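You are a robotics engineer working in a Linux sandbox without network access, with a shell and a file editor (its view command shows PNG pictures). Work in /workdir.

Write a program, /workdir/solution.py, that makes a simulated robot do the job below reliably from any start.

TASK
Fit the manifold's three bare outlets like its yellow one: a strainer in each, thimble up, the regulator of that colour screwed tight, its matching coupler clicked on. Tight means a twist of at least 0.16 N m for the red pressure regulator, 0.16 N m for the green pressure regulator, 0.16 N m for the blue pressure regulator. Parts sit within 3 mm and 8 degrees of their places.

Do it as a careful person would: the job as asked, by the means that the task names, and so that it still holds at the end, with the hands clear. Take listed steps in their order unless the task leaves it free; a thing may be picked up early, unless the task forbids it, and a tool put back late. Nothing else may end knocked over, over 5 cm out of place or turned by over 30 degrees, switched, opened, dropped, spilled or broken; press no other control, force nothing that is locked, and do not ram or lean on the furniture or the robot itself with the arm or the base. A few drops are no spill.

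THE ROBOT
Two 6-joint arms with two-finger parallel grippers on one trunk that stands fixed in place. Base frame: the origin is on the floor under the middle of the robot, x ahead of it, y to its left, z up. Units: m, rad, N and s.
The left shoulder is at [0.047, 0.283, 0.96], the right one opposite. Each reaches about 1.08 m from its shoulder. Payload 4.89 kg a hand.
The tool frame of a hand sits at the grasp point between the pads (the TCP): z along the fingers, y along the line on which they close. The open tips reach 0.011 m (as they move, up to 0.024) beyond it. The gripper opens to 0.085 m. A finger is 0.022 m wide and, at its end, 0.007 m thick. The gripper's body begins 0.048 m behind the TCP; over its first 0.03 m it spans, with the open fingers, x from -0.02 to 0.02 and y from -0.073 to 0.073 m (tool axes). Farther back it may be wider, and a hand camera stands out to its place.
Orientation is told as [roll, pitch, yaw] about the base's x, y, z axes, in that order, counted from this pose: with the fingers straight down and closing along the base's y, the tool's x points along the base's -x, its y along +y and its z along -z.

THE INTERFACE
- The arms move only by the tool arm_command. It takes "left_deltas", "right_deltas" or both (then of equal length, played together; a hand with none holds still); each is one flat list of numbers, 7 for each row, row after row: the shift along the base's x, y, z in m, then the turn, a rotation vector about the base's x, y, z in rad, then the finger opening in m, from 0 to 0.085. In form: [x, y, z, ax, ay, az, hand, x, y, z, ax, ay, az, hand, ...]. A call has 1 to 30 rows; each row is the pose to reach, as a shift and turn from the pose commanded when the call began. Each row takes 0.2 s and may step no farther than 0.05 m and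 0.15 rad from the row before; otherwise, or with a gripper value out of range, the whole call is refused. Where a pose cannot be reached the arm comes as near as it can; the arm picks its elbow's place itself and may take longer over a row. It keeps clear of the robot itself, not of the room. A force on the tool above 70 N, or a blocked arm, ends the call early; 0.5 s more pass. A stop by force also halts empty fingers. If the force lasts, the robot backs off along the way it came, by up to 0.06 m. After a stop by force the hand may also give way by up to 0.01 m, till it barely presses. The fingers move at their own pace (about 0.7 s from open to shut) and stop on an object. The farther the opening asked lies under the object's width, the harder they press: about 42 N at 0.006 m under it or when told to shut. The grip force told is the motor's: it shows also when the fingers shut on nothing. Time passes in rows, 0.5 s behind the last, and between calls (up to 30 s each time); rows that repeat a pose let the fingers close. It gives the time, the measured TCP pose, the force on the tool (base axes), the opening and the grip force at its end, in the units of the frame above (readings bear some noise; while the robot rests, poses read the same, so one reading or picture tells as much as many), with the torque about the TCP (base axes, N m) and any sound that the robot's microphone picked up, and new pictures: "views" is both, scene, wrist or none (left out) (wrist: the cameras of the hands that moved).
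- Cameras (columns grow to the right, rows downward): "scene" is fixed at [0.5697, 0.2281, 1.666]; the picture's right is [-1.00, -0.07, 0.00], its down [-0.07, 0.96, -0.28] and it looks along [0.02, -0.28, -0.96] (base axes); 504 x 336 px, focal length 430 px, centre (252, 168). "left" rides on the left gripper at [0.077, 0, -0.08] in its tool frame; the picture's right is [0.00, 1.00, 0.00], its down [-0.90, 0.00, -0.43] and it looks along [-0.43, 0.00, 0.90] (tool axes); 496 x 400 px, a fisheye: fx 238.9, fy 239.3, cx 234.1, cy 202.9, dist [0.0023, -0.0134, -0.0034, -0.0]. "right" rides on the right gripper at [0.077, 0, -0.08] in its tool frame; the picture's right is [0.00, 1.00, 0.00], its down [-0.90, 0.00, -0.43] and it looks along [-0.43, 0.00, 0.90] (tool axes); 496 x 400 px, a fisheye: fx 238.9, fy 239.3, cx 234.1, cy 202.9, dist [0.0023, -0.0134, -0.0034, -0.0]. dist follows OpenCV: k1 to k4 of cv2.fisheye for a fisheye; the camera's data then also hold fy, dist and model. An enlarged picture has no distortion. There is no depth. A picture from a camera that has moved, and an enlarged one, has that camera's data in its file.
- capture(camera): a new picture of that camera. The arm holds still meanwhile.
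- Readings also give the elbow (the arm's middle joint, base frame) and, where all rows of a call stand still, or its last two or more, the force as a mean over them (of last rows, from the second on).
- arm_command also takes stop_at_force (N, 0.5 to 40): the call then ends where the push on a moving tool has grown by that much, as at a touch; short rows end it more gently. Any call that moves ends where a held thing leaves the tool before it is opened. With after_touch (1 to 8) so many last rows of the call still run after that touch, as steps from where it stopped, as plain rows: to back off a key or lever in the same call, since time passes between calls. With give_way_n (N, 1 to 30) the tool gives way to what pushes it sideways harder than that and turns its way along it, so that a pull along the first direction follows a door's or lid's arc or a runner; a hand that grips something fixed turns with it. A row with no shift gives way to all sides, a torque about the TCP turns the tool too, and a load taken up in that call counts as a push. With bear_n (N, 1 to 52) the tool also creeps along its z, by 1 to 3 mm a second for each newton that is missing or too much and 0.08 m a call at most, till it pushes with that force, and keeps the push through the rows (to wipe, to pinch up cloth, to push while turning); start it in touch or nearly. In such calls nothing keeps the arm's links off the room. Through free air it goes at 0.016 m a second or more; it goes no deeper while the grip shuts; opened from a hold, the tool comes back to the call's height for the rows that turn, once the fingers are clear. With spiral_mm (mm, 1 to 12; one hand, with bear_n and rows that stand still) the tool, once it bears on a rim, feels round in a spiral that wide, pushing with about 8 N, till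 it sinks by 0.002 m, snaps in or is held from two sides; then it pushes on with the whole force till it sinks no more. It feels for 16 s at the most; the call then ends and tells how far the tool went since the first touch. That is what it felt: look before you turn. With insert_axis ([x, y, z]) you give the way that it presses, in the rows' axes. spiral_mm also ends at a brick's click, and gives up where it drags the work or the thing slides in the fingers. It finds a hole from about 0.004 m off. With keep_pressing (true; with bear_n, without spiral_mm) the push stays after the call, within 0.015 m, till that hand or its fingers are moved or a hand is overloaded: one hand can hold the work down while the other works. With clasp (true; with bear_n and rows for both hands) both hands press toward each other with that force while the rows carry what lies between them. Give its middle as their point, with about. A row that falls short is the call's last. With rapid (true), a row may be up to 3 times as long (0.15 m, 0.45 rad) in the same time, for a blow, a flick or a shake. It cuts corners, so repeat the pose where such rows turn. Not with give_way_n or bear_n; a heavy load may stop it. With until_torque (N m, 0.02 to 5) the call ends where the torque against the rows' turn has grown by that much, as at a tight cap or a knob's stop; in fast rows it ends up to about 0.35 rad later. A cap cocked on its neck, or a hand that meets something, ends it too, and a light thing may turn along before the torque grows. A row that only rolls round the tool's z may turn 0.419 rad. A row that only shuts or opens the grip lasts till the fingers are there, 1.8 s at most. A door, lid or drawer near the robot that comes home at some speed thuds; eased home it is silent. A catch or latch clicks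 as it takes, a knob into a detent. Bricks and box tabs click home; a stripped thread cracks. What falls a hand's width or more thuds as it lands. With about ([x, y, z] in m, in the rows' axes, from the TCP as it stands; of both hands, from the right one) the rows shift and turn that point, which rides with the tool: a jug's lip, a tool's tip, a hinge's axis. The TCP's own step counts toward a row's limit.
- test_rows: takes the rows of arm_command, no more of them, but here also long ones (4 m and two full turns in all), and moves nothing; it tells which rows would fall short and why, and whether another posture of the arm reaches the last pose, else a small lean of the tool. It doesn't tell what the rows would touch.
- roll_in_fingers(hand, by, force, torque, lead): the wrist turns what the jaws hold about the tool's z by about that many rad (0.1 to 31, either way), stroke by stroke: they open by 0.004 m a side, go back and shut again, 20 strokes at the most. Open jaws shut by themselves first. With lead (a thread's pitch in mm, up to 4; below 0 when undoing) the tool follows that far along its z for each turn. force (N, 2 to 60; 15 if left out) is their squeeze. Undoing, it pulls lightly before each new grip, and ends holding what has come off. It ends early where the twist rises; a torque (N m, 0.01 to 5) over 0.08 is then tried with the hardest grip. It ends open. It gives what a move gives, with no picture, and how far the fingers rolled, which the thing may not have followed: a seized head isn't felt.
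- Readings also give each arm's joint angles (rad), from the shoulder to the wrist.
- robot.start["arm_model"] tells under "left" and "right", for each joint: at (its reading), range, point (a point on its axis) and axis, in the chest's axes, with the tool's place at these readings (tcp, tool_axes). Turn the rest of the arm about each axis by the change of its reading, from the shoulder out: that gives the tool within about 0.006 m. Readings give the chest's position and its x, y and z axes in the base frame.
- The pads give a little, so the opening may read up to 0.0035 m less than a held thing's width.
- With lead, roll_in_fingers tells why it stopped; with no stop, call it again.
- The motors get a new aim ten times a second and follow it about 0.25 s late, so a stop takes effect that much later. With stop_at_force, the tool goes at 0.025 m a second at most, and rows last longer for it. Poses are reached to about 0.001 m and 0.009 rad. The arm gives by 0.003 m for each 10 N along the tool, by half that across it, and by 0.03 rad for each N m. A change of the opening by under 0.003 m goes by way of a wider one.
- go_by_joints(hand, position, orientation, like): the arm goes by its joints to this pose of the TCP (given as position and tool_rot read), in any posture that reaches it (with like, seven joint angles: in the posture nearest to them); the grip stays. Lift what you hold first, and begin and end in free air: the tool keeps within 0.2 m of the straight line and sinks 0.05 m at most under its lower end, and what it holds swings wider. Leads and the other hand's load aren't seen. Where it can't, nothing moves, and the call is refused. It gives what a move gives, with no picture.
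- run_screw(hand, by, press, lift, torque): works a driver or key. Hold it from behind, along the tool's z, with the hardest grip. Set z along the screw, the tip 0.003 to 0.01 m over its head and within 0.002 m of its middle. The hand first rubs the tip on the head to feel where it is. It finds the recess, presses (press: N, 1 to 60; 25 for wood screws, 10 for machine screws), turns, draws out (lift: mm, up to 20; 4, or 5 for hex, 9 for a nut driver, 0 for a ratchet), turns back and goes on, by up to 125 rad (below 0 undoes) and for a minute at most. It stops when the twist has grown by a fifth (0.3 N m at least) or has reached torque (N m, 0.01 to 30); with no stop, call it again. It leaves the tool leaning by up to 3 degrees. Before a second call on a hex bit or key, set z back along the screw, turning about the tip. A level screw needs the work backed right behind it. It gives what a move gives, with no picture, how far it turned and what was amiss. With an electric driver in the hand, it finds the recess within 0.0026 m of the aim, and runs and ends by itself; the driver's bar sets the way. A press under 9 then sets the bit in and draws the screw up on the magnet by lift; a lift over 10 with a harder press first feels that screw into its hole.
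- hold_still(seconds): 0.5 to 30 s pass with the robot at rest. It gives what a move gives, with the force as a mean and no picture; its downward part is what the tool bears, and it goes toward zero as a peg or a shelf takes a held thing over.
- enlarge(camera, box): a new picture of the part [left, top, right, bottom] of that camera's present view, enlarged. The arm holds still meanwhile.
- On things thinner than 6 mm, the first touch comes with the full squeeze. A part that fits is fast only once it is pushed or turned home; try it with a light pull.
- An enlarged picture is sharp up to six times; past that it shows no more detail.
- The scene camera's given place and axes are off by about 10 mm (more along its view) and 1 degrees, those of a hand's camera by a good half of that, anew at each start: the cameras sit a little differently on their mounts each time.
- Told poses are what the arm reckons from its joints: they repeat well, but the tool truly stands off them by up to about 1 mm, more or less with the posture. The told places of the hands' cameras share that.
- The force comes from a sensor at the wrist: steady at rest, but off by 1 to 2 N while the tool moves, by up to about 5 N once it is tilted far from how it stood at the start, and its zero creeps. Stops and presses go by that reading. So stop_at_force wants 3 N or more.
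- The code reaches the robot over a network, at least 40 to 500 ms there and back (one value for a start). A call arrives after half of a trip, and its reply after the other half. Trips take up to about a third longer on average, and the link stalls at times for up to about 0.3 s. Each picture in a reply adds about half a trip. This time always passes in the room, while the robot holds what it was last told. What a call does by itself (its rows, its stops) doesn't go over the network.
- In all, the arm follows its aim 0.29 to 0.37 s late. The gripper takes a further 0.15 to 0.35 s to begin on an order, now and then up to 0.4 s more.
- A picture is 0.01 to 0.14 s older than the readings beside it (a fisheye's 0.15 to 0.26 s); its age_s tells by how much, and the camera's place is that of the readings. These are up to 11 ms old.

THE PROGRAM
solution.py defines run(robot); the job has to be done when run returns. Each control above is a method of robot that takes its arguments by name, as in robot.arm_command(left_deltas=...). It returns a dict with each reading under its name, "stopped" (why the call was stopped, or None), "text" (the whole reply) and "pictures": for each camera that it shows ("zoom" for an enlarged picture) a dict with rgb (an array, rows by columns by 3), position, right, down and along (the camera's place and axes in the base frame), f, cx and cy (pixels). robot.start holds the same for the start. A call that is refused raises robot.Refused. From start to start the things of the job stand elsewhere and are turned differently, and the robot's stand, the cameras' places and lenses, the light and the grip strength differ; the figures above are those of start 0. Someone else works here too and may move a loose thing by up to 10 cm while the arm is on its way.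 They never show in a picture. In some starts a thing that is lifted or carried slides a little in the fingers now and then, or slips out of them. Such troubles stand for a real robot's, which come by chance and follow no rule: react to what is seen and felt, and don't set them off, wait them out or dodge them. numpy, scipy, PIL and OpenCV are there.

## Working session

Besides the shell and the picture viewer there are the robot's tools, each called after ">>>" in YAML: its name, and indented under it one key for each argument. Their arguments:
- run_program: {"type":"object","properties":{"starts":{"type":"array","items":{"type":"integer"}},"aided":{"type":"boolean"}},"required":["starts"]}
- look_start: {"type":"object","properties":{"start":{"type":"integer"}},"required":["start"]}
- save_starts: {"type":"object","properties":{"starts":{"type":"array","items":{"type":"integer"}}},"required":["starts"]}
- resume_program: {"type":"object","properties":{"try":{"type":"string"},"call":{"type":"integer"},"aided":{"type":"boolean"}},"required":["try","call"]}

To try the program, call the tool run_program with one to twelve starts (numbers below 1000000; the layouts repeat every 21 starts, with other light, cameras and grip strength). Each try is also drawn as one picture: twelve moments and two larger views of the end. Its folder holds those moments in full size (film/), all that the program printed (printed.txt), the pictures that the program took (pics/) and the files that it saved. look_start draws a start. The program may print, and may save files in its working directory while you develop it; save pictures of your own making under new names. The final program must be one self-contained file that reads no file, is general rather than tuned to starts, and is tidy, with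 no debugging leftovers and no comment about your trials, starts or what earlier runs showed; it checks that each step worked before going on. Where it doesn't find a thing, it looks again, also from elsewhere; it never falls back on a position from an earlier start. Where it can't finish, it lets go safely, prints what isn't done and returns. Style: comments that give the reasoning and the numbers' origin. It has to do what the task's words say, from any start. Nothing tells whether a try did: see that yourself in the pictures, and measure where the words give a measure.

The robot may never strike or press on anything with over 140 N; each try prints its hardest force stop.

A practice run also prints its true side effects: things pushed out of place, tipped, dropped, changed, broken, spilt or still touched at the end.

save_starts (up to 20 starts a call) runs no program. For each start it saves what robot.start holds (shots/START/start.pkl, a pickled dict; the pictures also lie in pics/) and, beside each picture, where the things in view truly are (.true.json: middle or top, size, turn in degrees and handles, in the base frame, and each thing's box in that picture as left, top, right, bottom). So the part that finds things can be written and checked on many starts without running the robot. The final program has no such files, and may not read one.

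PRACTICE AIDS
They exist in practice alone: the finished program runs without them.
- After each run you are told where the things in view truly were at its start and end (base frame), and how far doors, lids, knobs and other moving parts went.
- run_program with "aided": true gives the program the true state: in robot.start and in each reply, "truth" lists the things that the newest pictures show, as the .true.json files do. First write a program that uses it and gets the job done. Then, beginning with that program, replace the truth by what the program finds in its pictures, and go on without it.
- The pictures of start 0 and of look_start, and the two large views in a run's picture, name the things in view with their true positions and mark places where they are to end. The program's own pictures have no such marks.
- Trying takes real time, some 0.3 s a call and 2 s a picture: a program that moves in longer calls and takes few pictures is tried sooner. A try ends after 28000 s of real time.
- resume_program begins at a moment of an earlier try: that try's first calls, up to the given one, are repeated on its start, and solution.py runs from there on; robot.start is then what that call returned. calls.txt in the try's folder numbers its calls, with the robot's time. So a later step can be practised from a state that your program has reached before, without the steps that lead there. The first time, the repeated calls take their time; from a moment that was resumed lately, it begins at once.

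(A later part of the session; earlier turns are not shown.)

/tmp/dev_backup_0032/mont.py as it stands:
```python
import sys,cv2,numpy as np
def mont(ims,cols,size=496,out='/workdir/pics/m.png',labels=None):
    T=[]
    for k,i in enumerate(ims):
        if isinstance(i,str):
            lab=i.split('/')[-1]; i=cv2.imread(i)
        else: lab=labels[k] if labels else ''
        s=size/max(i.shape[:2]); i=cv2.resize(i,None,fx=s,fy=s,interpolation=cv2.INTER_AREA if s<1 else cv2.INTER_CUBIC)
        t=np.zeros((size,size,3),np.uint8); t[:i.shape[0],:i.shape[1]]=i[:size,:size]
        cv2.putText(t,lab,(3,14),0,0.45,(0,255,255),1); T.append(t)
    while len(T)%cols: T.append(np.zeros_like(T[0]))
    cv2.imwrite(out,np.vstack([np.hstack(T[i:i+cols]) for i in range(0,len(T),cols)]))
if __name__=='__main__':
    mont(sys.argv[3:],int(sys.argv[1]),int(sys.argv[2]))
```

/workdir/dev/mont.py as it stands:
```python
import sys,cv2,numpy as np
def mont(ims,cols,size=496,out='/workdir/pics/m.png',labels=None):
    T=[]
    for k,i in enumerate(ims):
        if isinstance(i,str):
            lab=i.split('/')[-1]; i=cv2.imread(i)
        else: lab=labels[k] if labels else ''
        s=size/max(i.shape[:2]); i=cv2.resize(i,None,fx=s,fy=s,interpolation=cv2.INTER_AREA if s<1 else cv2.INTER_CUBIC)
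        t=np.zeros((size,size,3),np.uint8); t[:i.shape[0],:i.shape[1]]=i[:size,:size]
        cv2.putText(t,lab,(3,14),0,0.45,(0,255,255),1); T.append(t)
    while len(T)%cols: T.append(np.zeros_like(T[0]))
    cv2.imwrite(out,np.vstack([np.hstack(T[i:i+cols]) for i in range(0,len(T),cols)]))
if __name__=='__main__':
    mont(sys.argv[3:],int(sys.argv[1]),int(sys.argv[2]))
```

```bash
cd /workdir/dev; cat p4_job.py
```

```text
# ------------------------------------------------------------------ the job

CLEAR_HEIGHT = 0.215        # of the TCP over the bench: a held regulator clears the stacks by 20 mm
HOVER = 0.10                # the same for the tips to clear any loose part by 12 mm
# A part's own shape fits about 0.9 of its colour and 0.8 of its edges, another shape half as many edges.
GOOD_MATCH, SURE_MATCH = 0.42, 0.52
STEPS = ("strainer", "regulator", "tightening", "coupler", "clicking")
TRIES = 16                  # for each part; a search that finds nothing uses up half of them


@dataclass
class Plan:
    cost: float
    hand: Hand = None
    grip: Grip = None
    pick_yaw: float = 0.0
    place_yaw: float = 0.0


class Job:
    """The steps of the job, with what they have found out so far."""

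    def __init__(self, robot):
        self.robot = robot
        self.hands = [Hand(robot, side) for side in ("left", "right")]
        self.calibrated, self.working, self.bench = [], None, None
        self.steps_done = dict.fromkeys(COLOURS, 0)
        self.failures = {shape: dict.fromkeys(COLOURS, 0) for shape in WAYS}
        self.last_seen = {}

    # Getting about

    def park(self, hand):
        """Draws a hand back in front of its own shoulder, high over the bench and out of the other's way."""
        self.travel(hand, Pose(np.array([0.45, hand.sign * 0.45, 1.1]), 0.0))

    def use(self, hand):
        """Makes way for a hand."""
        if hand is not self.working:
            self.park(*(other for other in self.hands if other is not hand))
            self.working = hand

    def travel(self, hand, goal):
        """Goes up, across and down, no higher than it takes to clear everything by the widest margin."""
        start = hand.pose()
        if self.bench is None:
            hand.go(goal)
            return
        room, floor = Room(self.bench), self.bench.height
        stops = [pose.at_height(floor + CLEAR_HEIGHT) for pose in (start, goal)]
        farthest = max(stops[0].path_to(stops[1]), key=hand.stretch)
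        if hand.stretch(farthest) > max(FULL_STRETCH, *map(hand.stretch, stops)) + MM:
            # Turning a leaning hand swings the wrist outward, so that is done nearer to the robot.
            stops.insert(1, hand.drawn_in(farthest, 0.15))
        height = floor + HOVER
        for pose in (pose for here, there in zip(stops, stops[1:]) for pose in here.path_to(there, 0.01)):
            placed = hand.outline(pose.at_height(floor), hand.opening if hand.held is None else hand.grip.width)
            # A loose part may have been moved into the way unseen.
            over_parts = floor + REGULATOR.height + 10 * MM - placed[:, 2].min()
            height = max(height, floor + max(room.overlaps(placed)[-1], over_parts))
        corners = [pose.at_height(height) for pose in stops]
        # An end that is high enough already needs no corner over it.
        if start.position[2] > height - MM:
            corners.pop(0)
        if goal.position[2] > height - MM:
            corners.pop()
        hand.go(*corners, goal)

    def nearest_hand(self, point, hands):
        return min(hands, key=lambda hand: apart(hand.base, point))

    # Finding the manifold

    def first_views(self):
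        """Pictures that may show the manifold: those at hand, then more and more from elsewhere."""
        for picture in self.robot.start["pictures"].values():
            yield View(picture)
        between = np.mean([hand.position() for hand in self.hands], axis=0)
        for ahead, aside in ((0.2, 0.0), (0.2, 0.25), (0.2, -0.25), (0.0, 0.5), (0.0, -0.5)):
            point = between + [ahead, aside, 0.0]
            hand = self.nearest_hand(point, self.hands)
            self.use(hand)
            hand.go(hand.vantage(point, between[2], 0.0))
            yield hand.picture()

    def locate(self):
        """Finds the manifold and makes sure of it from above, where loose parts don't line up with it."""
        # The manifold scores 0.3 or more from afar and 0.8 from above; a chance row of colours far less.
        for view in self.first_views():
            score, outlets = find_manifold(view, USUAL_BENCH)
            if score > 0.1:
                rough = Bench(outlets)
                hand = self.nearest_hand(rough.middle, self.hands)
                self.use(hand)
                hand.go(hand.vantage(rough.middle, USUAL_BENCH + 0.28, rough.facing))
                score, outlets = find_manifold(hand.picture(), USUAL_BENCH)
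                if score > 0.2:
                    self.bench = Bench(outlets)
                    return
        raise Trouble("the manifold is nowhere to be seen")

    def calibrate(self, hand):
        """Finds how a hand's camera sits, and where the manifold is, from six views of the outlets.

        Turning about the vertical tells where the tool's axis lies in the picture,
        the outlets' spacing tells their distance, and tilting tells their height.
        """
        bench, views, sightings = self.bench, [], {}
        colours = list(bench.outlets)
        heading = np.arctan2(bench.along[1], bench.along[0])
        # The mount's offset and turn, the manifold's middle and heading, and how sure each is.
        guess = np.r_[np.zeros(6), bench.middle, heading]
        doubts = np.r_[[6 * MM] * 3, [0.01] * 3, [30 * MM] * 3, 0.1]

        def outlet(x, n):
            return Body(OUTLET, colours[n], x[6:9] + (n - 1.5) * OUTLET_SPACING * level(x[9]), UP)

        def sight(view, x, span):
            view.place(x[:6])
            for n in (1, 2, 3):
                seen = match(view, outlet(x, n), span, rise=5 * MM)
                if seen.score > GOOD_MATCH:
                    sightings[view, n] = view.project(seen.foot), view.scale(seen.foot)

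        def misses(x):
            for view in views:
                view.place(x[:6])
            return np.ravel([(view.project(outlet(x, n).foot) - pixel) / scale / MM
                             for (view, n), (pixel, scale) in sightings.items()])

        def solve(x):
            # The arm's own errors leave misses of about 0.4 mm.
            return least_squares(lambda x: np.r_[misses(x), 0.4 * (x - guess) / doubts], x,
                                 loss="soft_l1", f_scale=0.5, x_scale=doubts).x

        self.use(hand)
        hand.opening, x, target = 0.085, guess, outlet(guess, 2).foot
        for yaw, tilt in ((0, 0), (1.3, 0), (1.3, 0.5), (0, 0.6), (-1.3, 0.5), (-1.3, 0)):
            self.travel(hand, hand.vantage(target, bench.height + CLEAR_HEIGHT, bench.facing + yaw, tilt))
            if not views:
                view = hand.picture()
                wood = view.project(bench.spot(*np.mgrid[-0.15:0.15:0.005, -0.14:-0.03:0.005]))
                hand.gains = gains_for(sample(view.picture["rgb"], wood), WOOD)
            views.append(hand.zoom(target, 0.11))
            sight(views[-1], x, 22 * MM)
            x = solve(x)
        sightings.clear()
        for view in views:
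            sight(view, x, 4 * MM)
        x = solve(x)
        # Half of the 18 sightings fix the ten unknowns, if they agree to twice the arm's own error.
        if len(sightings) < 9 or np.median(np.abs(misses(x))) > 0.8:
            raise Trouble(f"the {hand.side} camera could not be calibrated")
        hand.mount = x[:6]
        if self.calibrated:
            hand.bias = x[6:9] - bench.middle
        else:
            self.bench = Bench([outlet(x, n) for n in range(4)])
        self.calibrated.append(hand)

    # Finding the parts

    def close_look(self, hand, body, span, without=(), **doubts):
        """Matches a body, whose place is known to within `span`, in an enlarged picture."""
        shape = body.shape
        heights = shape.section[:, 1]
        view = hand.zoom(body.at((heights.min() + heights.max()) / 2), shape.radius + np.ptp(heights) / 3 + span)
        self.bench.mask(view, [body, *without], above=body.at(heights.min())[2])
        if hand.held is not None:
            view.cover(hand.load().slices(), margin=3)
        return match(view, body, span, **doubts)

    def examine(self, hand, wide, colour, point):
        """The part, if any, that makes a patch of colour; one that was dropped may lie pointing anywhere."""
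        shapes = (REGULATOR, COUPLER, STRAINER) if colour == "red" else (REGULATOR, COUPLER)
        standing = [resting(shape, colour, self.bench.height, point) for shape in shapes]
        lying = [resting(shape, colour, self.bench.height, point, heading, slope) for shape in shapes
                 for slope in LYING_SLOPES[shape] for heading in np.arange(24) * np.pi / 12]
        view = None
        # So many lying poses leave room for a chance fit, say to a red lead, so they have to score higher.
        for guesses, lean, needed in ((standing, 1e-4, GOOD_MATCH), (lying, 0.1, SURE_MATCH)):
            guesses = sorted((match_colour(wide, guess, 20 * MM) for guess in guesses), key=lambda guess: -guess.score)
            if guesses[0].score > 0.45:
                if view is None:
                    view = hand.zoom(point + 0.01 * UP, 0.055)
                    self.bench.mask(view)
                fits = [match(view, guess, 6 * MM, lean=lean) for guess in guesses[:16]]
                best = max(fits, key=lambda part: part.score)
                if best.score > needed:
                    return best
        return None

    def look(self, hand, centre, radius):
        """Brings the list of loose parts up to date round a point of the bench."""
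        bench, view = self.bench, hand.zoom(centre, radius)
        clear = view.clear.copy()

        def steep(point):
            # More than 55 degrees from straight down, the parts are small and hide one another.
            return point is not None and apart(point, view.eye) < 1.4 * (view.eye[2] - point[2])

        for part in [part for part in bench.loose if steep(part.foot)]:
            bench.mask(view, [part])
            # Shadow can take a part's colour away, but not its edges; wood grain fits under half of them.
            if (view.share_seen(part) > 0.9 and match_colour(view, part, 4 * MM).score < 0.4
                    and match_pose(view, part).score < 0.55):
                bench.loose.remove(part)
            view.clear = clear.copy()

        bench.mask(view)
        patches = []
        for colour in COLOURS:
            paint = view.paint[colour] * view.clear
            count, labels, _, centres = cv2.connectedComponentsWithStats(widen(paint > 0.3, 3))
            for n in range(1, count):
                point = view.point_at(centres[n] + 0.5, bench.height + 12 * MM)
                if steep(point):
                    area = paint[labels == n].sum() / (view.scale(point) * MM) ** 2
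                    patches.append((area, colour, point, labels == n))
        # Large patches go first: a regulator's red ring is then not taken for a strainer.
        for area, colour, point, patch in sorted(patches, key=lambda patch: -patch[0]):
            # In square mm: from a glimpse of a strainer's ring to two regulators side by side.
            if 20 < area < 3000 and view.clear[patch].mean() > 0.3:
                part = self.examine(hand, view, colour, point)
                if part is not None:
                    # There is one of each kind but for the strainers, and no two stand in one place.
                    bench.loose = [other for other in bench.loose if apart(other.foot, part.foot) > 15 * MM
                                   and (other.kind() != part.kind() or part.shape is STRAINER)] + [part]
                    view.cover(part.slices(), margin=2)

    def look_over(self, point, hands, turned=0.0):
        """Looks down on a point and on both sides of it; the plain picture is too coarse for a strainer."""
        bench, hand = self.bench, self.nearest_hand(point, hands)
        self.use(hand)
        hand.opening = 0.085
        yaw = hand.heading(point) + turned if turned else bench.facing
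        self.travel(hand, hand.vantage(point, bench.height + CLEAR_HEIGHT, yaw))
        bench.note_boxes(hand.picture())
        for behind in (-0.09, 0.05):
            self.look(hand, point + behind * bench.behind, 0.125)

    def survey(self):
        """Calibrates the hands that reach the manifold, and lets each look over its side of the bench."""
        middle = self.bench.middle
        hands = sorted(self.hands, key=lambda hand: apart(hand.base, middle))
        # An arm that is over 1.05 m from the manifold can do no work on it.
        hands = hands[:1] + [hand for hand in hands[1:] if apart(hand.base, middle) < 1.05]
        # A look takes in 0.25 m along the pipe, so these overlap.  Each hand has two tries.
        places = [-0.27, -0.09, 0.09, 0.27]
        for hand in hands * 2:
            if hand not in self.calibrated:
                try:
                    self.calibrate(hand)
                except Trouble as trouble:
                    print(f"Calibrating: {trouble}.")
                    continue
                for along in list(places):
                    if self.nearest_hand(self.bench.spot(along, -0.02), hands) is hand:
                        self.look_over(self.bench.spot(along, -0.02), hands)
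                        places.remove(along)
        if not self.calibrated:
            raise Trouble("neither camera could be calibrated")
        for along in places:
            self.look_over(self.bench.spot(along, -0.02), self.calibrated)

    def search(self, kind):
        """Looks for a part that is not where it was seen: round that place, then everywhere."""
        bench = self.bench
        clues = [np.r_[place[:2], bench.height] for part, place in self.last_seen.items() if part.kind() == kind]
        near, places = (clues or [bench.middle])[-1], [(clue, 0.0) for clue in clues[:-3:-1]]
        # Turned far round, the camera stands over the far side and sees behind the manifold.
        for behind, turned in ((-0.02, 0.0), (0.02, 2.2), (-0.12, -1.2)):
            row = bench.spot(np.array([0.0, -0.18, 0.18, -0.36, 0.36]), behind)
            places += [(point, turned) for point in sorted(row, key=lambda point: apart(point, near))]
        for point, turned in places:
            self.look_over(point, self.calibrated, turned)
            if any(part.kind() == kind for part in bench.loose):
                return True
        return False

    # Planning

    def pose_cost(self, hand, room, pose, opening):
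        """How tight a pose is; it is out of the question if the arm can't get there and up again."""
        if hand.reaches(pose) and hand.stretch(pose.at_height(self.bench.height + CLEAR_HEIGHT)) < FULL_STRETCH:
            return room.cost(hand.outline(pose, opening)) + 3 * sum(map(pose.resembles, hand.balked))
        return np.inf

    def yaw_costs(self, hand, room, part, grip):
        """The yaws at which a hand might hold a part, and what each costs."""
        yaws = grip.yaws(part, self.bench.facing)
        return yaws, np.array([self.pose_cost(hand, room, grip.pose(part, yaw), grip.opening()) for yaw in yaws])
< truncated lines 295-404 >
...PLER else stack[0]
        seen = self.close_look(hand, under, 3 * MM, stack[:stack.index(under)], rise=0.5 * MM)
        if seen.score > GOOD_MATCH:
            rim[:2] = seen.foot[:2]
        hand.go(pose(way.entry + 6 * MM))
        hand.settle(pose(way.entry + 6 * MM))
        # A chamfer's knock can end the move early, so it goes on for as long as it gets deeper.
        for _ in range(4):
            before = depth()
            hand.feel(hand.pose().shifted((way.rest - 5 * MM - before) * UP), 6)
            if depth() < way.rest + 1.5 * MM or depth() > before - MM:
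                break
        if depth() > way.inside:
            hand.send([np.zeros(6)] * 3, bear_n=8, spiral_mm=4, insert_axis=[0, 0, -1])
        if depth() > way.inside:
            raise Trouble("it did not go in")
        bench.fitted[colour].append(replace(hand.load(), axis=UP))
        hand.let_go()

    def put_down(self, hand):
        """Sets the held part on clear bench: on its foot if the wrist can lean that far, else as it hangs."""
        upright = hand.upright_tilt()
        stands = replace(hand.held, axis=Pose(UP, 0.0, upright).axes() @ hand.held.axis).rights_itself()
        for tilt in (upright, hand.grip.tilt) if stands else (hand.grip.tilt,):
            if place := self.free_spot(hand, tilt):
                break
        else:
            raise Trouble("there is no room to put the part down")
        spot, yaw = place
        # A part that has slipped or turned in the fingers may hang lower or higher than is thought.
        self.travel(hand, hand.pose_for(spot + 35 * MM * UP, yaw, tilt))
        hand.feel(hand.pose_for(spot - 15 * MM * UP, yaw, tilt), 4)
        hand.let_go()
        # It rocks or rolls when it is let go.
        self.look_over(spot, [hand])

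    def clear_outlet(self, colour):
        """Pinches off whatever lies across an outlet's rim, as a strainer does that has tipped in its seat."""
        strainer = self.bench.seat(STRAINER, colour)
        # Such a strainer sticks out by 22 mm from the axis; the tips stay 1.5 mm over the rim.
        grips = [Grip(40 * MM, 1.5 * MM - WAYS[STRAINER].home, 5 * tilt, tilt) for tilt in REACHING_TILTS]
        plan = self.plan_grip(strainer, self.bench.stack(colour), grips)
        hand, pose = plan.hand, plan.grip.pose(strainer, plan.place_yaw)
        self.use(hand)
        hand.opening = plan.grip.opening()
        self.travel(hand, pose.shifted(30 * MM * UP))
        hand.reach_down(pose)
        hand.set_fingers(0.0)
        if hand.read("width") > EMPTY:
            hand.hold(strainer, replace(plan.grip, width=float(hand.read("width"))))
            self.put_down(hand)

    # Making a part fast

    def plan_strokes(self, colour):
        """The strokes that turn a regulator down soonest, with 3 mm or more of room for the hand."""
        stack = self.bench.stack(colour)
        seat, room = self.bench.seat(REGULATOR, colour), Room(self.bench, stack)
        options = []
        for tilt, hand in itertools.product(REACHING_TILTS, self.calibrated):
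            grip = replace(UPRIGHT_GRIPS[REGULATOR][0], tilt=tilt)
            yaws, costs = self.yaw_costs(hand, room, seat, grip)
            for free, entries in itertools.groupby(zip(yaws, costs), key=lambda entry: entry[1] < 5):
                arc = [yaw for yaw, _ in entries]
                if free and arc[-1] - arc[0] > 0.5:
                    # Each new grip takes 6 s and a change of hands 15 s; a tilt slows all strokes.
                    seconds = 6 * THREAD_TURN / (arc[-1] - arc[0]) + 15 * (hand is not self.working) + 100 * tilt
                    options.append((seconds, Strokes(hand, grip, stack[-1], arc[-1], arc[0])))
        if not options:
            raise Trouble("there is no room to turn the regulator")
        return min(options, key=lambda option: option[0])[1]

    def screw(self, colour):
        """Runs a regulator down and tightens it."""
        stack, way, strokes = self.bench.stack(colour), WAYS[REGULATOR], self.plan_strokes(colour)
        hand, regulator, midway = strokes.hand, strokes.regulator, (strokes.first + strokes.last) / 2
        self.use(hand)
        hand.opening = strokes.grip.opening()
        self.travel(hand, strokes.pose(midway).shifted(60 * MM * UP))
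        seen = self.close_look(hand, regulator, 4 * MM, stack, rise=0.5 * MM)
        if seen.score > GOOD_MATCH:
            regulator.foot[:2] = seen.foot[:2]
        hand.reach_down(strokes.pose(midway))

        turned, home, pitch = 0.0, stack[0].foot[2] + way.home, (way.rest - way.home) / THREAD_TURN
        # The light grip may slip and the thread may catch late, so there are strokes to spare.
        for _ in range(int(1.6 * THREAD_TURN / (strokes.first - strokes.last)) + 3):
            angle, met = strokes.run_on()
            turned += angle
            regulator.foot[2] = max(regulator.foot[2] - pitch * angle, home)
            if met or turned > 1.2 * THREAD_TURN:
                twist = strokes.tighten()
                if RUNS_FREE < twist <= BOTTOMED:
                    # Weak pads creep round the regulator, so the last bit can take a second grip.
                    twist = max(twist, strokes.tighten())
                # Two readings go into the twist, each with an error of up to 0.03 N m.
                if twist > TIGHT + 0.06:
                    regulator.foot[2] = home
                    return
        raise Trouble("the regulator does not get tight")

    def click(self, colour):
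        """Pushes a coupler home with the shut fingertips, for it would slide through a weak grip."""
        stack, seat = self.bench.stack(colour), self.bench.seat(COUPLER, colour)
        coupler = stack[-1]
        plan = self.plan_grip(coupler, stack, [Grip(0.0, COUPLER.height, 5 * tilt, tilt) for tilt in REACHING_TILTS])
        hand, above = plan.hand, plan.grip.pose(coupler, plan.place_yaw).shifted(6 * MM * UP)
        self.use(hand)
        self.travel(hand, above)
        hand.set_fingers(0.0)
        hand.snapped = False
        # It snaps at about 16 N; the second push is for a stiff one.
        for force in (24, 36):
            if not hand.snapped:
                hand.feel(plan.grip.pose(seat, plan.place_yaw).shifted(-(force + 6) / STIFFNESS * UP), force)
        hand.opening = UPRIGHT_GRIPS[COUPLER][0].opening()
        hand.go(above)
        if not hand.snapped:
            raise Trouble("it did not click")

    # Checking

    def find_on_outlet(self, shape, colour, heights):
        """The part on an outlet at one of these heights, or None; looks from three sides if it seems amiss."""
        bench, hand = self.bench, self.working
        stack, seat = bench.stack(colour), bench.seat(shape, colour)
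        best = None
        for aside in (0.0, 1.0, -1.0):
            if aside or apart(hand.position(), seat.foot) > 15 * MM:
                # Seen along the arm, an outlet beyond its reach still shows between the fingers.
                pose = hand.vantage(seat.foot, bench.height + CLEAR_HEIGHT, hand.heading(seat.foot) + aside)
            else:
                # A hand that has just let go only has to draw its tips off the part.
                pose = hand.pose().at_height(seat.at(shape.height + TIPS + 20 * MM)[2])
            self.travel(hand, pose)
            guesses = [replace(seat, foot=stack[0].foot + height * UP) for height in heights]
            fits = [self.close_look(hand, guess, 5 * MM, stack, lean=0.05) for guess in guesses]
            # The camera looks from 25 degrees aside, so taken at a wrong height a part seems off the axis.
            seen = min(fits, key=lambda part: (part.score <= GOOD_MATCH, apart(part.foot, seat.foot)))
            if seen.score > (best.score if best else GOOD_MATCH):
                best = seen
                if any(self.sits_true(best, colour, height) for height in heights):
                    break
        return best

    def sits_true(self, part, colour, height):
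        """Whether a part is within the 3 mm and 8 degrees asked, less the fit's error of 0.5 mm and 3 degrees."""
        foot = self.bench.outlets[colour].foot + height * UP
        return np.linalg.norm(part.foot - foot) < 2.5 * MM and part.axis[2] > np.cos(np.radians(5))

    def review(self, shape, colour):
        """Finds out what became of a part that was to go on an outlet; one that sits badly counts as loose."""
        bench, rest = self.bench, WAYS[shape].rest
        seen = self.find_on_outlet(shape, colour, [rest])
        bench.fitted[colour] = [part for part in bench.fitted[colour] if part.shape is not shape]
        self.steps_done[colour] = STEPS.index(shape.name)
        if seen is None:
            if shape is STRAINER:
                self.clear_outlet(colour)
            raise Trouble(f"no {shape.name} stands on the outlet")
        if not self.sits_true(seen, colour, rest):
            bench.loose.append(seen)
            raise Trouble(f"the {shape.name} does not sit true")
        bench.fitted[colour].append(replace(seen, axis=UP))
        self.steps_done[colour] += 1

    # The whole job

    def next_move(self, shape, colours, failures):
        """Of the parts that are still to go on these outlets, the easiest, with its outlet and plan."""
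        bench = self.bench
        parts = sorted((part for part in bench.loose if part.shape is shape), key=lambda part: -part.score)
        if shape is STRAINER:
            # Strainers are all alike, so the surest ones go to the outlets in the order in which they stand.
            pairs = zip(sorted(parts[:len(colours)], key=lambda part: part.foot @ bench.along),
                        sorted(colours, key=lambda colour: bench.outlets[colour].foot @ bench.along))
        else:
            pairs = [(part, part.colour) for part in parts if part.colour in colours]
        moves = [(part, colour, self.plan(part, bench.seat(shape, colour), bench.stack(colour))
                  if part.upright() else Plan(np.inf)) for part, colour in pairs]
        return min(moves, key=lambda move: min(move[2].cost, 50) + 5 * failures[move[1]], default=None)

    def relay(self, part):
        """Stands a part where it is easy to get at, for no one grip takes it to its outlet."""
        plan = self.plan(part, part)
        if plan.hand is None:
            # It may have been mistaken for something else, so it has to be found anew.
            self.bench.loose.remove(part)
            raise Trouble("there is no room to get at it")
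        self.pick(part, plan)
        self.put_down(plan.hand)

    def fit(self, part, colour, plan):
        """Takes a part to its outlet and checks it there."""
        hand = plan.hand
        self.use(hand)
        if part.shape is REGULATOR:
            # The regulator hides the strainer for good, so this is the last chance to see it upset.
            self.review(STRAINER, colour)
        self.pick(part, plan)
        try:
            self.insert(hand, colour, plan.place_yaw)
        except Trouble as trouble:
            # A part that has left the fingers may still have come down on its outlet.
            print(f"Setting the {part.shape.name} on the {colour} outlet: {trouble}.")
            self.last_seen[part] = hand.position()
            self.recover()
        self.review(part.shape, colour)
        del self.last_seen[part]

    def recover(self):
        """Gets the working hand empty and open after a step went wrong."""
        hand = self.working
        for attempt in range(4):
            try:
                if hand.held is not None and attempt < 2:
                    self.put_down(hand)
                elif hand.held is not None:
                    # With nowhere better to go, the part is set on whatever is under it.
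                    hand.feel(hand.pose().at_height(self.bench.height), 4)
                    hand.let_go()
                elif hand.opening < hand.read("width") + MM:
                    hand.set_fingers(min(float(hand.read("width")) + 10 * MM, 0.085))
                return
            except Trouble as trouble:
                print(f"Putting a part down: {trouble}.")

    def stage(self, shape):
        """Puts one kind of part on every outlet that is ready for it."""
        failures, step = self.failures[shape], STEPS.index(shape.name)
        while colours := [colour for colour, done in self.steps_done.items()
                          if done == step and failures[colour] < TRIES]:
            colour = min(colours, key=failures.get)
            try:
                move = self.next_move(shape, colours, failures)
                if move is None:
                    if not self.search(self.bench.seat(shape, colour).kind()):
                        failures[colour] += TRIES / 2
                    continue
                part, colour, plan = move
                if plan.hand is None:
                    failures[colour] += 1
                    self.relay(part)
                    continue
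                self.fit(part, colour, plan)
                if shape is not STRAINER:
                    self.make_fast(shape, colour)
            except Trouble as trouble:
                print(f"The {shape.name} for the {colour} outlet: {trouble}.")
                failures[colour] += 1
                self.recover()

    def make_fast(self, shape, colour):
        """Screws a regulator down or clicks a coupler on, and checks that it is home."""
        way, fasten = WAYS[shape], self.screw if shape is REGULATOR else self.click
        for _ in range(3):
            try:
                fasten(colour)
                seen = self.find_on_outlet(shape, colour, [way.home, way.rest])
                if seen is None or not self.sits_true(seen, colour, way.home):
                    raise Trouble("it is not home")
                self.bench.fitted[colour][-1] = replace(seen, axis=UP)
                self.steps_done[colour] += 1
                return
            except Trouble as trouble:
                print(f"Making the {colour} {shape.name} fast: {trouble}.")
                self.recover()
            if self.find_on_outlet(shape, colour, [way.home, way.rest]) is None:
                # It has been knocked or taken off, so it has to be found and set on anew.
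                self.bench.fitted[colour].pop()
                self.steps_done[colour] -= 1
                raise Trouble("it is no longer on the outlet")

    def finish(self):
        """Leaves both hands empty and clear, and says what is not done."""
        if self.working is not None:
            self.recover()
            try:
                self.park(self.working)
            except Trouble as trouble:
                print(f"Drawing back: {trouble}.")
        for colour, count in self.steps_done.items():
            if count < len(STEPS):
                print(f"Not done on the {colour} outlet: {', '.join(STEPS[count:])}.")
```

```bash
cd /workdir/dev; sed -n 292,410p p4_job.py
```

```text
        """The yaws at which a hand might hold a part, and what each costs."""
        yaws = grip.yaws(part, self.bench.facing)
        return yaws, np.array([self.pose_cost(hand, room, grip.pose(part, yaw), grip.opening()) for yaw in yaws])

    def best_yaw(self, hand, room, part, grip):
        yaws, costs = self.yaw_costs(hand, room, part, grip)
        # Other things equal, the camera stays on the robot's side, with the clearest view.
        costs += 0.4 * np.abs(yaws - self.bench.facing)
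        return costs.min(), yaws[costs.argmin()]

    def plan(self, part, goal, under=(), grips=None):
        """The easiest way to take a part to a goal with one grip; it has no hand if there is none."""
        here, there = Room(self.bench, [part]), Room(self.bench, [part, *under])
        best = Plan(np.inf)
        for grip, hand in itertools.product(grips or grips_for(part), self.calibrated):
            cost = grip.cost + 0.5 * (hand is not self.working)
            if cost < best.cost:
                pick, pick_yaw = self.best_yaw(hand, here, part, grip)
                if cost + pick < best.cost:
                    place, place_yaw = self.best_yaw(hand, there, goal, grip)
                    if cost + pick + place < best.cost:
                        best = Plan(cost + pick + place, hand, grip, pick_yaw, place_yaw)
        return best

    def plan_grip(self, part, under=(), grips=None):
        """The easiest way to get at a part where it is."""
        plan = self.plan(part, part, under, grips)
        if plan.hand is None:
            raise Trouble("there is no room to get at it")
        return plan

    def free_spot(self, hand, tilt):
        """The best spot and yaw to set the held part down with a tilt, in front of the manifold; or None."""
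        bench, room = self.bench, Room(self.bench)
        columns = bench.columns()

        def spot_cost(spot):
            # The next grip wants 70 mm of room, and may be the other hand's.
            gap = np.min(np.linalg.norm(columns[:, :2] - spot[:2], axis=1) - columns[:, 2])
            stretch = max(apart(other.base, spot) for other in self.calibrated)
            return 40 * max(0.07 - gap, 0) + 10 * max(stretch - 0.82, 0) + apart(spot, hand.position())

        # From 0.07 to 0.15 m in front of the pipe a part is clear of both the stacks and the bench's edge.
        spots = bench.spot(*np.mgrid[-0.2:0.21:0.02, -0.15:-0.06:0.02]).reshape(-1, 3)
        least, best = np.inf, None
        for spot in sorted(spots, key=spot_cost):
            base = spot_cost(spot)
            for yaw in bench.facing + np.arange(-12, 13) * np.pi / 12:
                pose = hand.pose_for(spot + MM * UP, yaw, tilt)
                # A part that stays lying should point at the robot, for the slanted grip.
                cost = base + 0.2 * abs(yaw - bench.facing) + 2 * (1 + pose.axes() @ hand.held.axis @ bench.behind)
                if cost < least:
                    cost += self.pose_cost(hand, room, pose, hand.grip.opening())
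                if cost < least:
                    least, best = cost, (spot, yaw)
        return best

    # Handling a part

    def pick(self, part, plan):
        bench, hand, grip = self.bench, plan.hand, plan.grip
        self.use(hand)
        hand.opening = grip.opening()
        self.travel(hand, grip.pose(part, plan.pick_yaw).at_height(part.foot[2] + HOVER))
        # Somebody may have moved the part or put another beside it, so the last look is from here.
        known, self.last_seen[part] = list(bench.loose), part.foot
        self.look(hand, part.foot, 0.085)
        if part not in bench.loose:
            raise Trouble("the part is no longer where it was")
        seen = self.close_look(hand, part, 5 * MM)
        if seen.score > GOOD_MATCH:
            part.foot = seen.foot
        pose = grip.pose(part, plan.pick_yaw)
        if bench.loose != known and self.pose_cost(hand, Room(bench, [part]), pose, grip.opening()) > 1:
            raise Trouble("something new stands by the part")
        hand.go(pose.at_height(part.foot[2] + HOVER))
        bench.loose.remove(part)
        hand.reach_down(pose)
        hand.set_fingers(0.0)
        if not grip.holds(hand.read("width")):
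            raise Trouble("the fingers did not close on the part")
        hand.hold(part, grip)

    def check_load(self, hand):
        """Measures how far the part has slid down between the pads, which hide too much of it for a free fit."""
        part, side = hand.load(), hand.axes()[:, 1]
        view = hand.zoom(part.at(part.shape.height / 2), part.shape.radius + 0.35 * part.shape.height + 8 * MM)

        def fit(slide):
            # The shift along the closing line only takes up what the calibration has left.
            return match_edges(view, lambda x: replace(part, foot=part.foot - (slide + x[0]) * UP + x[1] * side),
                               [2 * MM, MM])

        seen = max(map(fit, np.arange(0, 15, 2) * MM), key=lambda seen: seen.score)
        if seen.foot[2] < part.foot[2]:
            hand.hold(seen, hand.grip)

    def insert(self, hand, colour, yaw):
        """Sets the held part on an outlet and lets go of it there."""
        bench, shape = self.bench, hand.held.shape
        way, stack = WAYS[shape], bench.stack(colour)
        rim = stack[0].foot.copy()

        def pose(height):
            return hand.pose_for(rim + height * UP, yaw, hand.upright_tilt())

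        def depth():
            return hand.load().foot[2] - rim[2]

        # From 30 mm over its entry the part leaves the seat in view.
        self.travel(hand, pose(way.entry + 30 * MM))
        self.check_load(hand)
        under = stack[-1] if shape is COUPLER else stack[0]
        seen = self.close_look(hand, under, 3 * MM, stack[:stack.index(under)], rise=0.5 * MM)
        if seen.score > GOOD_MATCH:
            rim[:2] = seen.foot[:2]
        hand.go(pose(way.entry + 6 * MM))
        hand.settle(pose(way.entry + 6 * MM))
        # A chamfer's knock can end the move early, so it goes on for as long as it gets deeper.
```

```bash
cd /workdir/dev; cat p2_hand.py
```

```text
# -------------------------------------------------------------------- hands

DOWN = np.diag([-1.0, 1.0, -1.0])       # the tool's axes with the fingers straight down
TIPS = 24 * MM                          # how far the tips lie beyond the TCP, up to 40 mm open
HALF_PAD = 11 * MM
EMPTY = 3 * MM                          # fingers that shut farther than this hold nothing
ROW_SHIFT, ROW_TURN = 0.04, 0.135       # a little under what a row may step
STIFFNESS = 1.8 / MM                    # N/m that a command past a hard contact presses with

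# The arm's sizes, as robot.start["arm_model"] gives them.
PAN_AXIS = np.array([0.06, 0.42, 0.96])
WRIST_ASIDE, WRIST_LINK, TOOL_LENGTH, JOINT_RADIUS = 0.134, 0.100, 0.242, 0.06
WORK_STRETCH, FULL_STRETCH = 0.80, 0.812    # of 0.817: the elbow stays bent by 0.4 or 0.2 rad
MOST_ROLL = 2.65                        # the last joint ends at 3.05 rad


class Trouble(Exception):
    """A step went wrong; whoever catches this looks again and tries anew."""


@dataclass(eq=False)
class Pose:
    """A pose of the TCP with the closing line level; tilt leans the wrist to the camera's side."""
    position: np.ndarray
    yaw: float
    tilt: float = 0.0

    def axes(self):
        ahead, cos, sin = level(self.yaw), np.cos(self.tilt), np.sin(self.tilt)
        return np.array([-cos * ahead - sin * UP, [-ahead[1], ahead[0], 0.0], sin * ahead - cos * UP]).T

    def place(self, points):
        """Points of the tool frame, in the base frame."""
        return self.position + points @ self.axes().T

    def shifted(self, shift):
        return replace(self, position=self.position + shift)

    def at_height(self, height):
        return self.shifted((height - self.position[2]) * UP)

    def resembles(self, other):
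        """Whether the fingers stand in about the same places in both poses."""
        return np.linalg.norm(self.position - other.position) < 20 * MM and abs(np.sin(self.yaw - other.yaw)) < 0.4

    def path_to(self, goal, stride=ROW_SHIFT):
        shift, spin, lean = goal.position - self.position, goal.yaw - self.yaw, goal.tilt - self.tilt
        count = int(max(np.linalg.norm(shift) / stride, np.hypot(spin, lean) / ROW_TURN)) + 1
        return [Pose(self.position + share * shift, self.yaw + share * spin, self.tilt + share * lean)
                for share in np.arange(1, count + 1) / count]


@dataclass(frozen=True)
class Grip:
    """How the pads hold an upright part."""
    width: float        # of the wall between them
    height: float       # of their lowest corner over the part's foot
    cost: float = 0.0   # how much less it is liked than the plain grip
    tilt: float = 0.0
    aside: float = 0.0  # from the part's axis, to the camera's side

    def opening(self):
        return self.width + 10 * MM

    def holds(self, reading):
        # The pads give, so the opening reads up to 1.5 mm less than the width that they hold.
        return abs(reading + 0.6 * MM - self.width) < max(2 * MM, 0.1 * self.width)

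    def yaws(self, part, facing):
        # Beside the pipe there may be room only for a hand that is square to it.
        return facing + np.arange(-32, 33) * np.pi / 24

    def tips(self, part):
        # A tilt dips one corner of the pads, so they stay higher.
        return part.at(self.height + HALF_PAD * abs(np.sin(self.tilt)))

    def pose(self, part, yaw):
        pose = Pose(self.tips(part) - self.aside * level(yaw), yaw, self.tilt)
        return pose.shifted(-TIPS * pose.axes()[:, 2])


@dataclass(frozen=True)
class LyingGrip(Grip):
    """How the pads hold a lying part; height tells where along it their middle is."""
    turned: float = 0.0     # from the yaw that has the camera on the side of the part's top

    def yaws(self, part, facing):
        return np.arctan2(-part.axis[1], -part.axis[0]) + self.turned + 2 * np.pi * np.arange(-1, 2)

    def tips(self, part):
        # The tips go 4 mm past the axis, as far as that leaves 1 mm to the bench.
        lowest = part.rings()[..., 2].min() + MM + HALF_PAD * abs(np.sin(self.tilt))
        return np.maximum(part.at(self.height) - 4 * MM * UP, [-np.inf, -np.inf, lowest])


class Pinch(LyingGrip):
    """A grip on a lying part from any side: the closing pads turn it, so its width is only the most to expect."""

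    def holds(self, reading):
        # Every part is thicker than this, and a test lead is not.
        return reading > 9 * MM


# A part is held by its body or, where that is hemmed in, 30 mm higher by its neck.
UPRIGHT_GRIPS = {STRAINER: [Grip(13.6 * MM, 8 * MM)],
                 REGULATOR: [Grip(32 * MM, 18 * MM), Grip(15.9 * MM, 48 * MM, cost=2.0)],
                 COUPLER: [Grip(28 * MM, 5 * MM), Grip(11.4 * MM, 35 * MM, cost=2.0)]}
# Taken at these slants, a lying part is near enough upright when the wrist leans over the other way.
LYING_GRIPS = {STRAINER: LyingGrip(13.6 * MM, 20.5 * MM, tilt=0.1),
               REGULATOR: LyingGrip(32 * MM, 26 * MM, tilt=0.35),
               COUPLER: LyingGrip(28 * MM, 14 * MM, tilt=0.45)}
REACHING_TILTS = (0.0, 0.1, 0.2, 0.3, 0.4)      # each step adds 20 mm to the arm's reach
TILT_RANGE = (-1.1, 0.6)    # beyond these the gripper's plug or the camera would touch the bench


def grips_for(part):
    """All grips for a part, the best first; each keeps 4 mm or more of its wall between the pads."""
    if part.upright():
        plain, grips = UPRIGHT_GRIPS[part.shape], []
    else:
        # Where there is no room for the slant, the part is first moved as it lies; a square grip is the surest.
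        length, thickness = part.shape.height, 2 * part.shape.radius
        plain = [Pinch(length * abs(np.sin(turned)) + thickness * abs(np.cos(turned)), length / 2,
                       cost=4 + 2 * abs(np.sin(turned)) + 2 * abs(np.sin(2 * turned)), turned=turned)
                 for turned in np.arange(-12, 12) * np.pi / 12]
        grips = [LYING_GRIPS[part.shape]]
    grips += [replace(grip, tilt=tilt, aside=aside, cost=grip.cost + 5 * abs(tilt) + 1.5 * (aside != 0))
              for grip in plain for tilt in (*REACHING_TILTS, -0.1, -0.2, -0.3) for aside in (0.0, 6 * MM, -6 * MM)]
    return sorted(grips, key=lambda grip: grip.cost)


def hand_blocks(opening):
    """The hand as blocks (x, y, z from and to) in the tool frame, measured in pictures of it."""
    y = opening / 2 / MM
    finger = [(-11, 11, y, y + 7, -14, 24),         # pad
              (-7, 7, y + 7, y + 13, -23, 18),      # its backing
              (-14, 14, y, y + 31, -40, -17),       # knuckle
              (-14, 14, 0, y + 38, -56, -40),       # links
              (-14, 14, 0, 69, -95, -56)]
    other = [(x0, x1, -y1, -y0, z0, z1) for x0, x1, y0, y1, z0, z1 in finger]
    body = [(-20, 20, -42, 42, -105, -49),          # palm
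            (-38, 38, -38, 38, -170, -105),         # motor
            (-55, -30, -16, 16, -125, -85),         # plug
            (30, 65, -15, 15, -125, -95),           # the camera's bracket
            (65, 100, -15, 15, -115, -80),          # camera
            (-60, 60, -60, 60, -300, -170)]         # wrist
    return np.reshape(finger + other, (-1, 3, 2)) * MM, np.reshape(body, (-1, 3, 2)) * MM


@lru_cache
def hand_points(opening):
    """Points all over the hand, closer together than the thinnest obstacle is wide."""
    points = []
    for block in np.vstack(hand_blocks(opening)):
        lines = [np.linspace(low, high, 2 + int((high - low) / (8 * MM))) for low, high in block]
        grid = np.array(list(itertools.product(*lines)))
        points.append(grid[np.isclose(grid[:, :, None], block).any(axis=(1, 2))])
    return np.vstack(points)


class Hand:
    """One arm with its gripper and camera."""

    def __init__(self, robot, side):
        self.robot, self.side, self.reply = robot, side, robot.start
        self.sign = 1 if side == "left" else -1
        self.base = PAN_AXIS * [1, self.sign, 1]
        self.opening = min(self.read("width"), 0.085)
        self.mount, self.gains = np.zeros(6), None
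        self.bias = np.zeros(3)     # what this arm reads beyond the arm that was calibrated first
        self.held = None            # the part in the fingers, in the tool frame
        self.grip = None
        self.balked = []            # poses on the way to which it met something that is not on the map
        self.snapped = False        # whether a snap has been heard since the last push began
        self.lens = robot.start["pictures"][side]
        self.lens_at = self.position(), self.axes()

    def read(self, name):
        return np.array(self.reply[f"{self.side}_{name}"])

    def position(self):
        return self.read("position") - self.bias

    def axes(self):
        return Rotation.from_euler("xyz", self.read("tool_rot")).as_matrix() @ DOWN

    def force(self):
        return self.read("mean force" if f"{self.side}_mean force" in self.reply else "force")

    def pose(self):
        position, axes = self.position(), self.axes()
        # The yaw counts on from the arm's own heading, as the last joint does.
        heading = self.heading(position)
        yaw = heading + wrapped(np.arctan2(-axes[0, 1], axes[1, 1]) - heading)
        return Pose(position, yaw, np.arctan2(level(yaw) @ axes[:, 2], -axes[2, 2]))

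    def heading(self, wrist):
        """The way that the arm points when its wrist is over a place."""
        x, y, _ = wrist - self.base
        return np.arctan2(y, x) + self.sign * np.arcsin(min(WRIST_ASIDE / np.hypot(x, y), 1))

    def wrist_joints(self, pose):
        """Where the wrist's three joints are in a pose, from the hand to the forearm."""
        along = pose.axes()[:, 2]
        last = pose.position - TOOL_LENGTH * along
        aside = level(self.heading(last) + np.pi / 2)
        middle = last - WRIST_LINK * unit(np.cross(along, aside))
        return np.array([last, middle, middle + self.sign * WRIST_ASIDE * aside])

    def stretch(self, pose):
        return np.linalg.norm(self.wrist_joints(pose)[-1] - self.base)

    def reaches(self, pose):
        heading = self.heading(self.wrist_joints(pose)[0])
        # Leaning far along the arm would fold the wrist against the forearm or down to the bench.
        return (self.stretch(pose) < WORK_STRETCH and abs(pose.yaw - heading) < MOST_ROLL
                and abs(pose.axes()[:, 2] @ level(heading)) < 0.6)

    def drawn_in(self, pose, distance):
        return pose.shifted(distance * unit((self.base - pose.position) * [1, 1, 0]))

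    def outline(self, pose, opening):
        """Points all over the hand in a pose, on what it holds, and under the wrist's joints."""
        load = [] if self.held is None else self.held.rings()
        undersides = self.wrist_joints(pose)[:, None] + JOINT_RADIUS * (CIRCLE - UP)
        return np.vstack([pose.place(np.vstack([hand_points(opening), *load])), *undersides])

    def vantage(self, point, height, yaw, tilt=0.0):
        """A pose at a height that points the fingers at a point, or the nearest one in reach."""
        pose = Pose(point - (height - point[2]) * np.tan(tilt) * level(yaw), yaw, tilt).at_height(height)
        for _ in range(100):
            if self.reaches(pose):
                return pose
            pose = self.drawn_in(pose, 0.01)
        raise Trouble("no pose in reach to look from")

    def call(self, control, **arguments):
        try:
            return control(**arguments)
        except self.robot.Refused as refusal:
            raise Trouble(f"a call was refused: {refusal}") from refusal

    # Motion

    def send(self, rows, **options):
        """One call with rows of shift and turn; tells why it ended early, if it did."""
        deltas = [float(value) for row in rows for value in (*row, self.opening)]
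        self.reply = self.call(self.robot.arm_command, **{f"{self.side}_deltas": deltas}, **options)
        self.snapped |= "heard: snap" in self.reply["text"]
        if self.held is not None:
            self.check_grip()
        return self.reply["stopped"]

    def row_to(self, pose, origin=None):
        """The shift and turn to a pose, from another one or else from where the hand is."""
        position, axes = (origin.position, origin.axes()) if origin else (self.position(), self.axes())
        return np.r_[pose.position - position, Rotation.from_matrix(pose.axes() @ axes.T).as_rotvec()]

    def follow(self, path, origin=None, **options):
        """Plays a path; counted from a given origin, its rows leave a push that is on as it is."""
        # Still rows at the end let the lagging arm come to rest before it is read or looks.
        path, stopped = path + path[-1:] * 2, None
        while path and not stopped:
            # A call turns by less than half a turn, so that its rotation vectors are unambiguous.
            poses = list(itertools.takewhile(lambda pose: abs(pose.yaw - path[0].yaw) < 2.55, path[:30]))
            stopped = self.send([self.row_to(pose, origin) for pose in poses], **options)
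            path, origin = path[len(poses):], poses[-1]
        return stopped

    def go(self, *goals):
        """Moves through free air, stopping at each goal so as not to cut its corner."""
        for targets in (goals, goals[-1:]):
            path = [self.pose()]
            for goal in targets:
                path += path[-1:] + path[-1].path_to(goal)
            stopped = self.follow(path[2:])
            # In free air the force reads 5 N at most, so with more the hand leans on something.
            if not stopped and np.linalg.norm(self.force()) > 12:
                self.follow(path[::-1], path[-1])
                stopped = "it met something"
            # Poses are reached to about 1 mm; a near miss gets a second go, a far one is out of reach.
            miss = np.linalg.norm(self.position() - goals[-1].position)
            if miss < 3 * MM and not stopped:
                return
            if stopped or miss > 20 * MM:
                break
        raise Trouble(f"the {self.side} hand did not get there ({stopped or 'out of reach'})")

    def feel(self, goal, force):
        """Moves slowly and ends at a touch, whose push the robot then takes away; tells if there was one."""
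        return bool(self.follow(self.pose().path_to(goal, 5 * MM), stop_at_force=force))

    def reach_down(self, goal):
        """Lowers the open fingers round a part; 6 N is well over the 2 N that the force is off in motion."""
        if self.feel(goal, 6) and self.position()[2] > goal.position[2] + 2 * MM:
            self.balked.append(goal)
            raise Trouble("the fingers met something on the way down")

    def nudge(self, shift):
        """Shifts the commanded pose; in contact that changes the push instead of the place."""
        self.send([[*shift, 0, 0, 0]] * 3)

    def settle(self, goal):
        """Reaches a pose to 0.4 mm: the joints stick, so each try takes a run-up."""
        run_up = np.array([3 * MM, 3 * MM, 4 * MM, 0.015, 0.015, 0.015])
        for _ in range(4):
            row = self.row_to(goal)
            if np.hypot(*row[:2]) < 0.4 * MM and np.linalg.norm(row[3:]) < 0.01:
                break
            self.send([row + run_up] * 2 + [row] * 3)

    def set_fingers(self, opening):
        self.opening = opening
        self.nudge(np.zeros(3))

    # The part in the fingers

    def hold(self, part, grip):
        """Notes how a part sits in the tool; the flat pads centre it and square it up."""
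        axes, half = self.axes(), part.shape.height / 2
        axis = part.axis @ axes
        axis = unit(axis * ([1, 0, 1] if abs(axis[1]) < 0.7 else [0, 1, 0]))
        middle = (part.at(half) - self.position()) @ axes * [1, 0, 1]
        self.held, self.grip = replace(part, foot=middle - half * axis, axis=axis), grip

    def check_grip(self):
        """Notices a part that has slipped: right out, or till the fingers shut on its neck."""
        width, part = float(self.read("width")), self.load()
        if width < EMPTY:
            self.held = None
            raise Trouble("the part slipped out of the fingers")
        if not self.grip.holds(width):
            # The neck lies a good half of the part's height over the wall that was held.
            self.hold(replace(part, foot=part.foot - 0.55 * part.shape.height * UP), replace(self.grip, width=width))
            raise Trouble("the part slipped and hangs by its neck")

    def load(self):
        """The held part, in the base frame."""
        axes = self.axes()
        return replace(self.held, foot=self.position() + axes @ self.held.foot, axis=axes @ self.held.axis)

    def upright_tilt(self):
        """The tilt that brings the held part as near upright as it can get."""
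        return np.clip(np.arctan2(-self.held.axis[0], -self.held.axis[2]), *TILT_RANGE)

    def pose_for(self, point, yaw, tilt):
        """The pose that sets the held part down with its foot over a point."""
        pose = Pose(point, yaw, tilt)
        lowest = pose.place(self.held.rings())[..., 2].min()
        return pose.shifted(point - [*pose.place(self.held.foot)[:2], lowest])

    def let_go(self):
        self.held = None
        self.set_fingers(self.grip.opening())

    # Pictures

    def view(self, picture):
        view = View(dict(picture, position=picture["position"] - self.bias), self.mount, self.gains)
        pose, (fingers, _) = self.pose(), hand_blocks(self.read("width"))
        view.cover(pose.place(np.array(list(itertools.product(*block)))) for block in fingers)
        return view

    def picture(self):
        return self.view(self.call(self.robot.capture, camera=self.side)["pictures"][self.side])

    def zoom(self, point, radius):
        """An enlarged picture of what lies within a radius of a point."""
        position, axes = self.lens_at
        carry = self.axes() @ axes.T
        lens = {key: carry @ self.lens[key] for key in ("right", "down", "along")}
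        lens["position"] = self.position() + carry @ (self.lens["position"] - position)
        camera = Camera({**self.lens, **lens}, self.mount)
        pixel, half = camera.project(point), radius * camera.scale(point)
        box = np.clip([pixel - half, pixel + half], 0, camera.size)
        if (box[1] - box[0]).min() < half / 2:
            raise Trouble("the place to look at is out of view")
        reply = self.call(self.robot.enlarge, camera=self.side, box=box.ravel().tolist())
        return self.view(reply["pictures"]["zoom"])


@dataclass
class Strokes:
    """A hand that turns a regulator on its outlet, stroke by stroke from a first yaw to a last."""
    hand: Hand
    grip: Grip
    regulator: Body
    first: float
    last: float

    def pose(self, yaw):
        return self.grip.pose(self.regulator, yaw)

    def swing(self, end, push=None, **options):
        """Turns round the regulator: open and centred on it, or holding it and pushing it down."""
        start = self.hand.pose().yaw
        # Upright, only the last joint turns, so it may go fast without leaving the axis.
        rapid = not self.grip.tilt
        count = int(abs(end - start) / (3 * ROW_TURN if rapid else ROW_TURN)) + 1
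        path = [self.pose(yaw) for yaw in np.linspace(start, end, count + 1)]
        if push is None:
            return self.hand.follow(path[1:], rapid=rapid)
        pushed = [pose.shifted(-push / STIFFNESS * UP) for pose in path]
        return self.hand.follow(pushed[1:], path[0], rapid=rapid, **options)

    def twist(self):
        """The torque about the regulator's axis, which a tilted hand's TCP is beside."""
        lever = self.hand.position() - self.regulator.foot
        return (self.hand.read("wrist_torque") + np.cross(lever, self.hand.force()))[2]

    def run_on(self):
        """One stroke with a light grip, which slips before it can strip; tells its angle and if it met drag."""
        self.swing(self.first)
        self.hand.set_fingers(self.grip.width - 3 * MM)
        # Pushing with 4 N lets the thread catch and covers a stroke's travel of 1.4 mm.
        met = self.swing(self.last, push=4.0, until_torque=0.1)
        angle = self.first - self.hand.pose().yaw
        self.hand.set_fingers(self.grip.opening())
        return angle, bool(met)

    def tighten(self):
        """Turns on by up to 0.5 rad with the full grip; tells the twist that was reached."""
        if self.hand.pose().yaw < self.last + 0.5:
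            self.swing(self.last + 0.5)
        slack, reached, turned = self.twist(), 0.0, 0.0
        self.hand.set_fingers(0.0)
        while turned < 0.5 and reached < BOTTOMED and (turned < 0.12 or reached > RUNS_FREE):
            # Against the bottomed nut each 0.01 rad adds up to 0.2 N m, so the last steps are the smallest.
            step = 0.025 if reached < 0.25 else 0.0125
            self.swing(self.hand.pose().yaw - step, push=0.0)
            reached, turned = max(reached, self.twist() - slack), turned + step
        self.hand.set_fingers(self.grip.opening())
        return reached
```

```bash
cd /workdir/runs/038_start226/pics; ls | sed -n 560,700p | grep png | tr '\n' ' '; python3 /workdir/dev/mont.py 4 400 $(ls 291_*.png 293_*.png 294_*.png 299_*.png 300_*.png 318_*.png 320_*.png 322_*.png 325_*.png 334_*.png 335_*.png 344_*.png)
```

```text
(no output)
```

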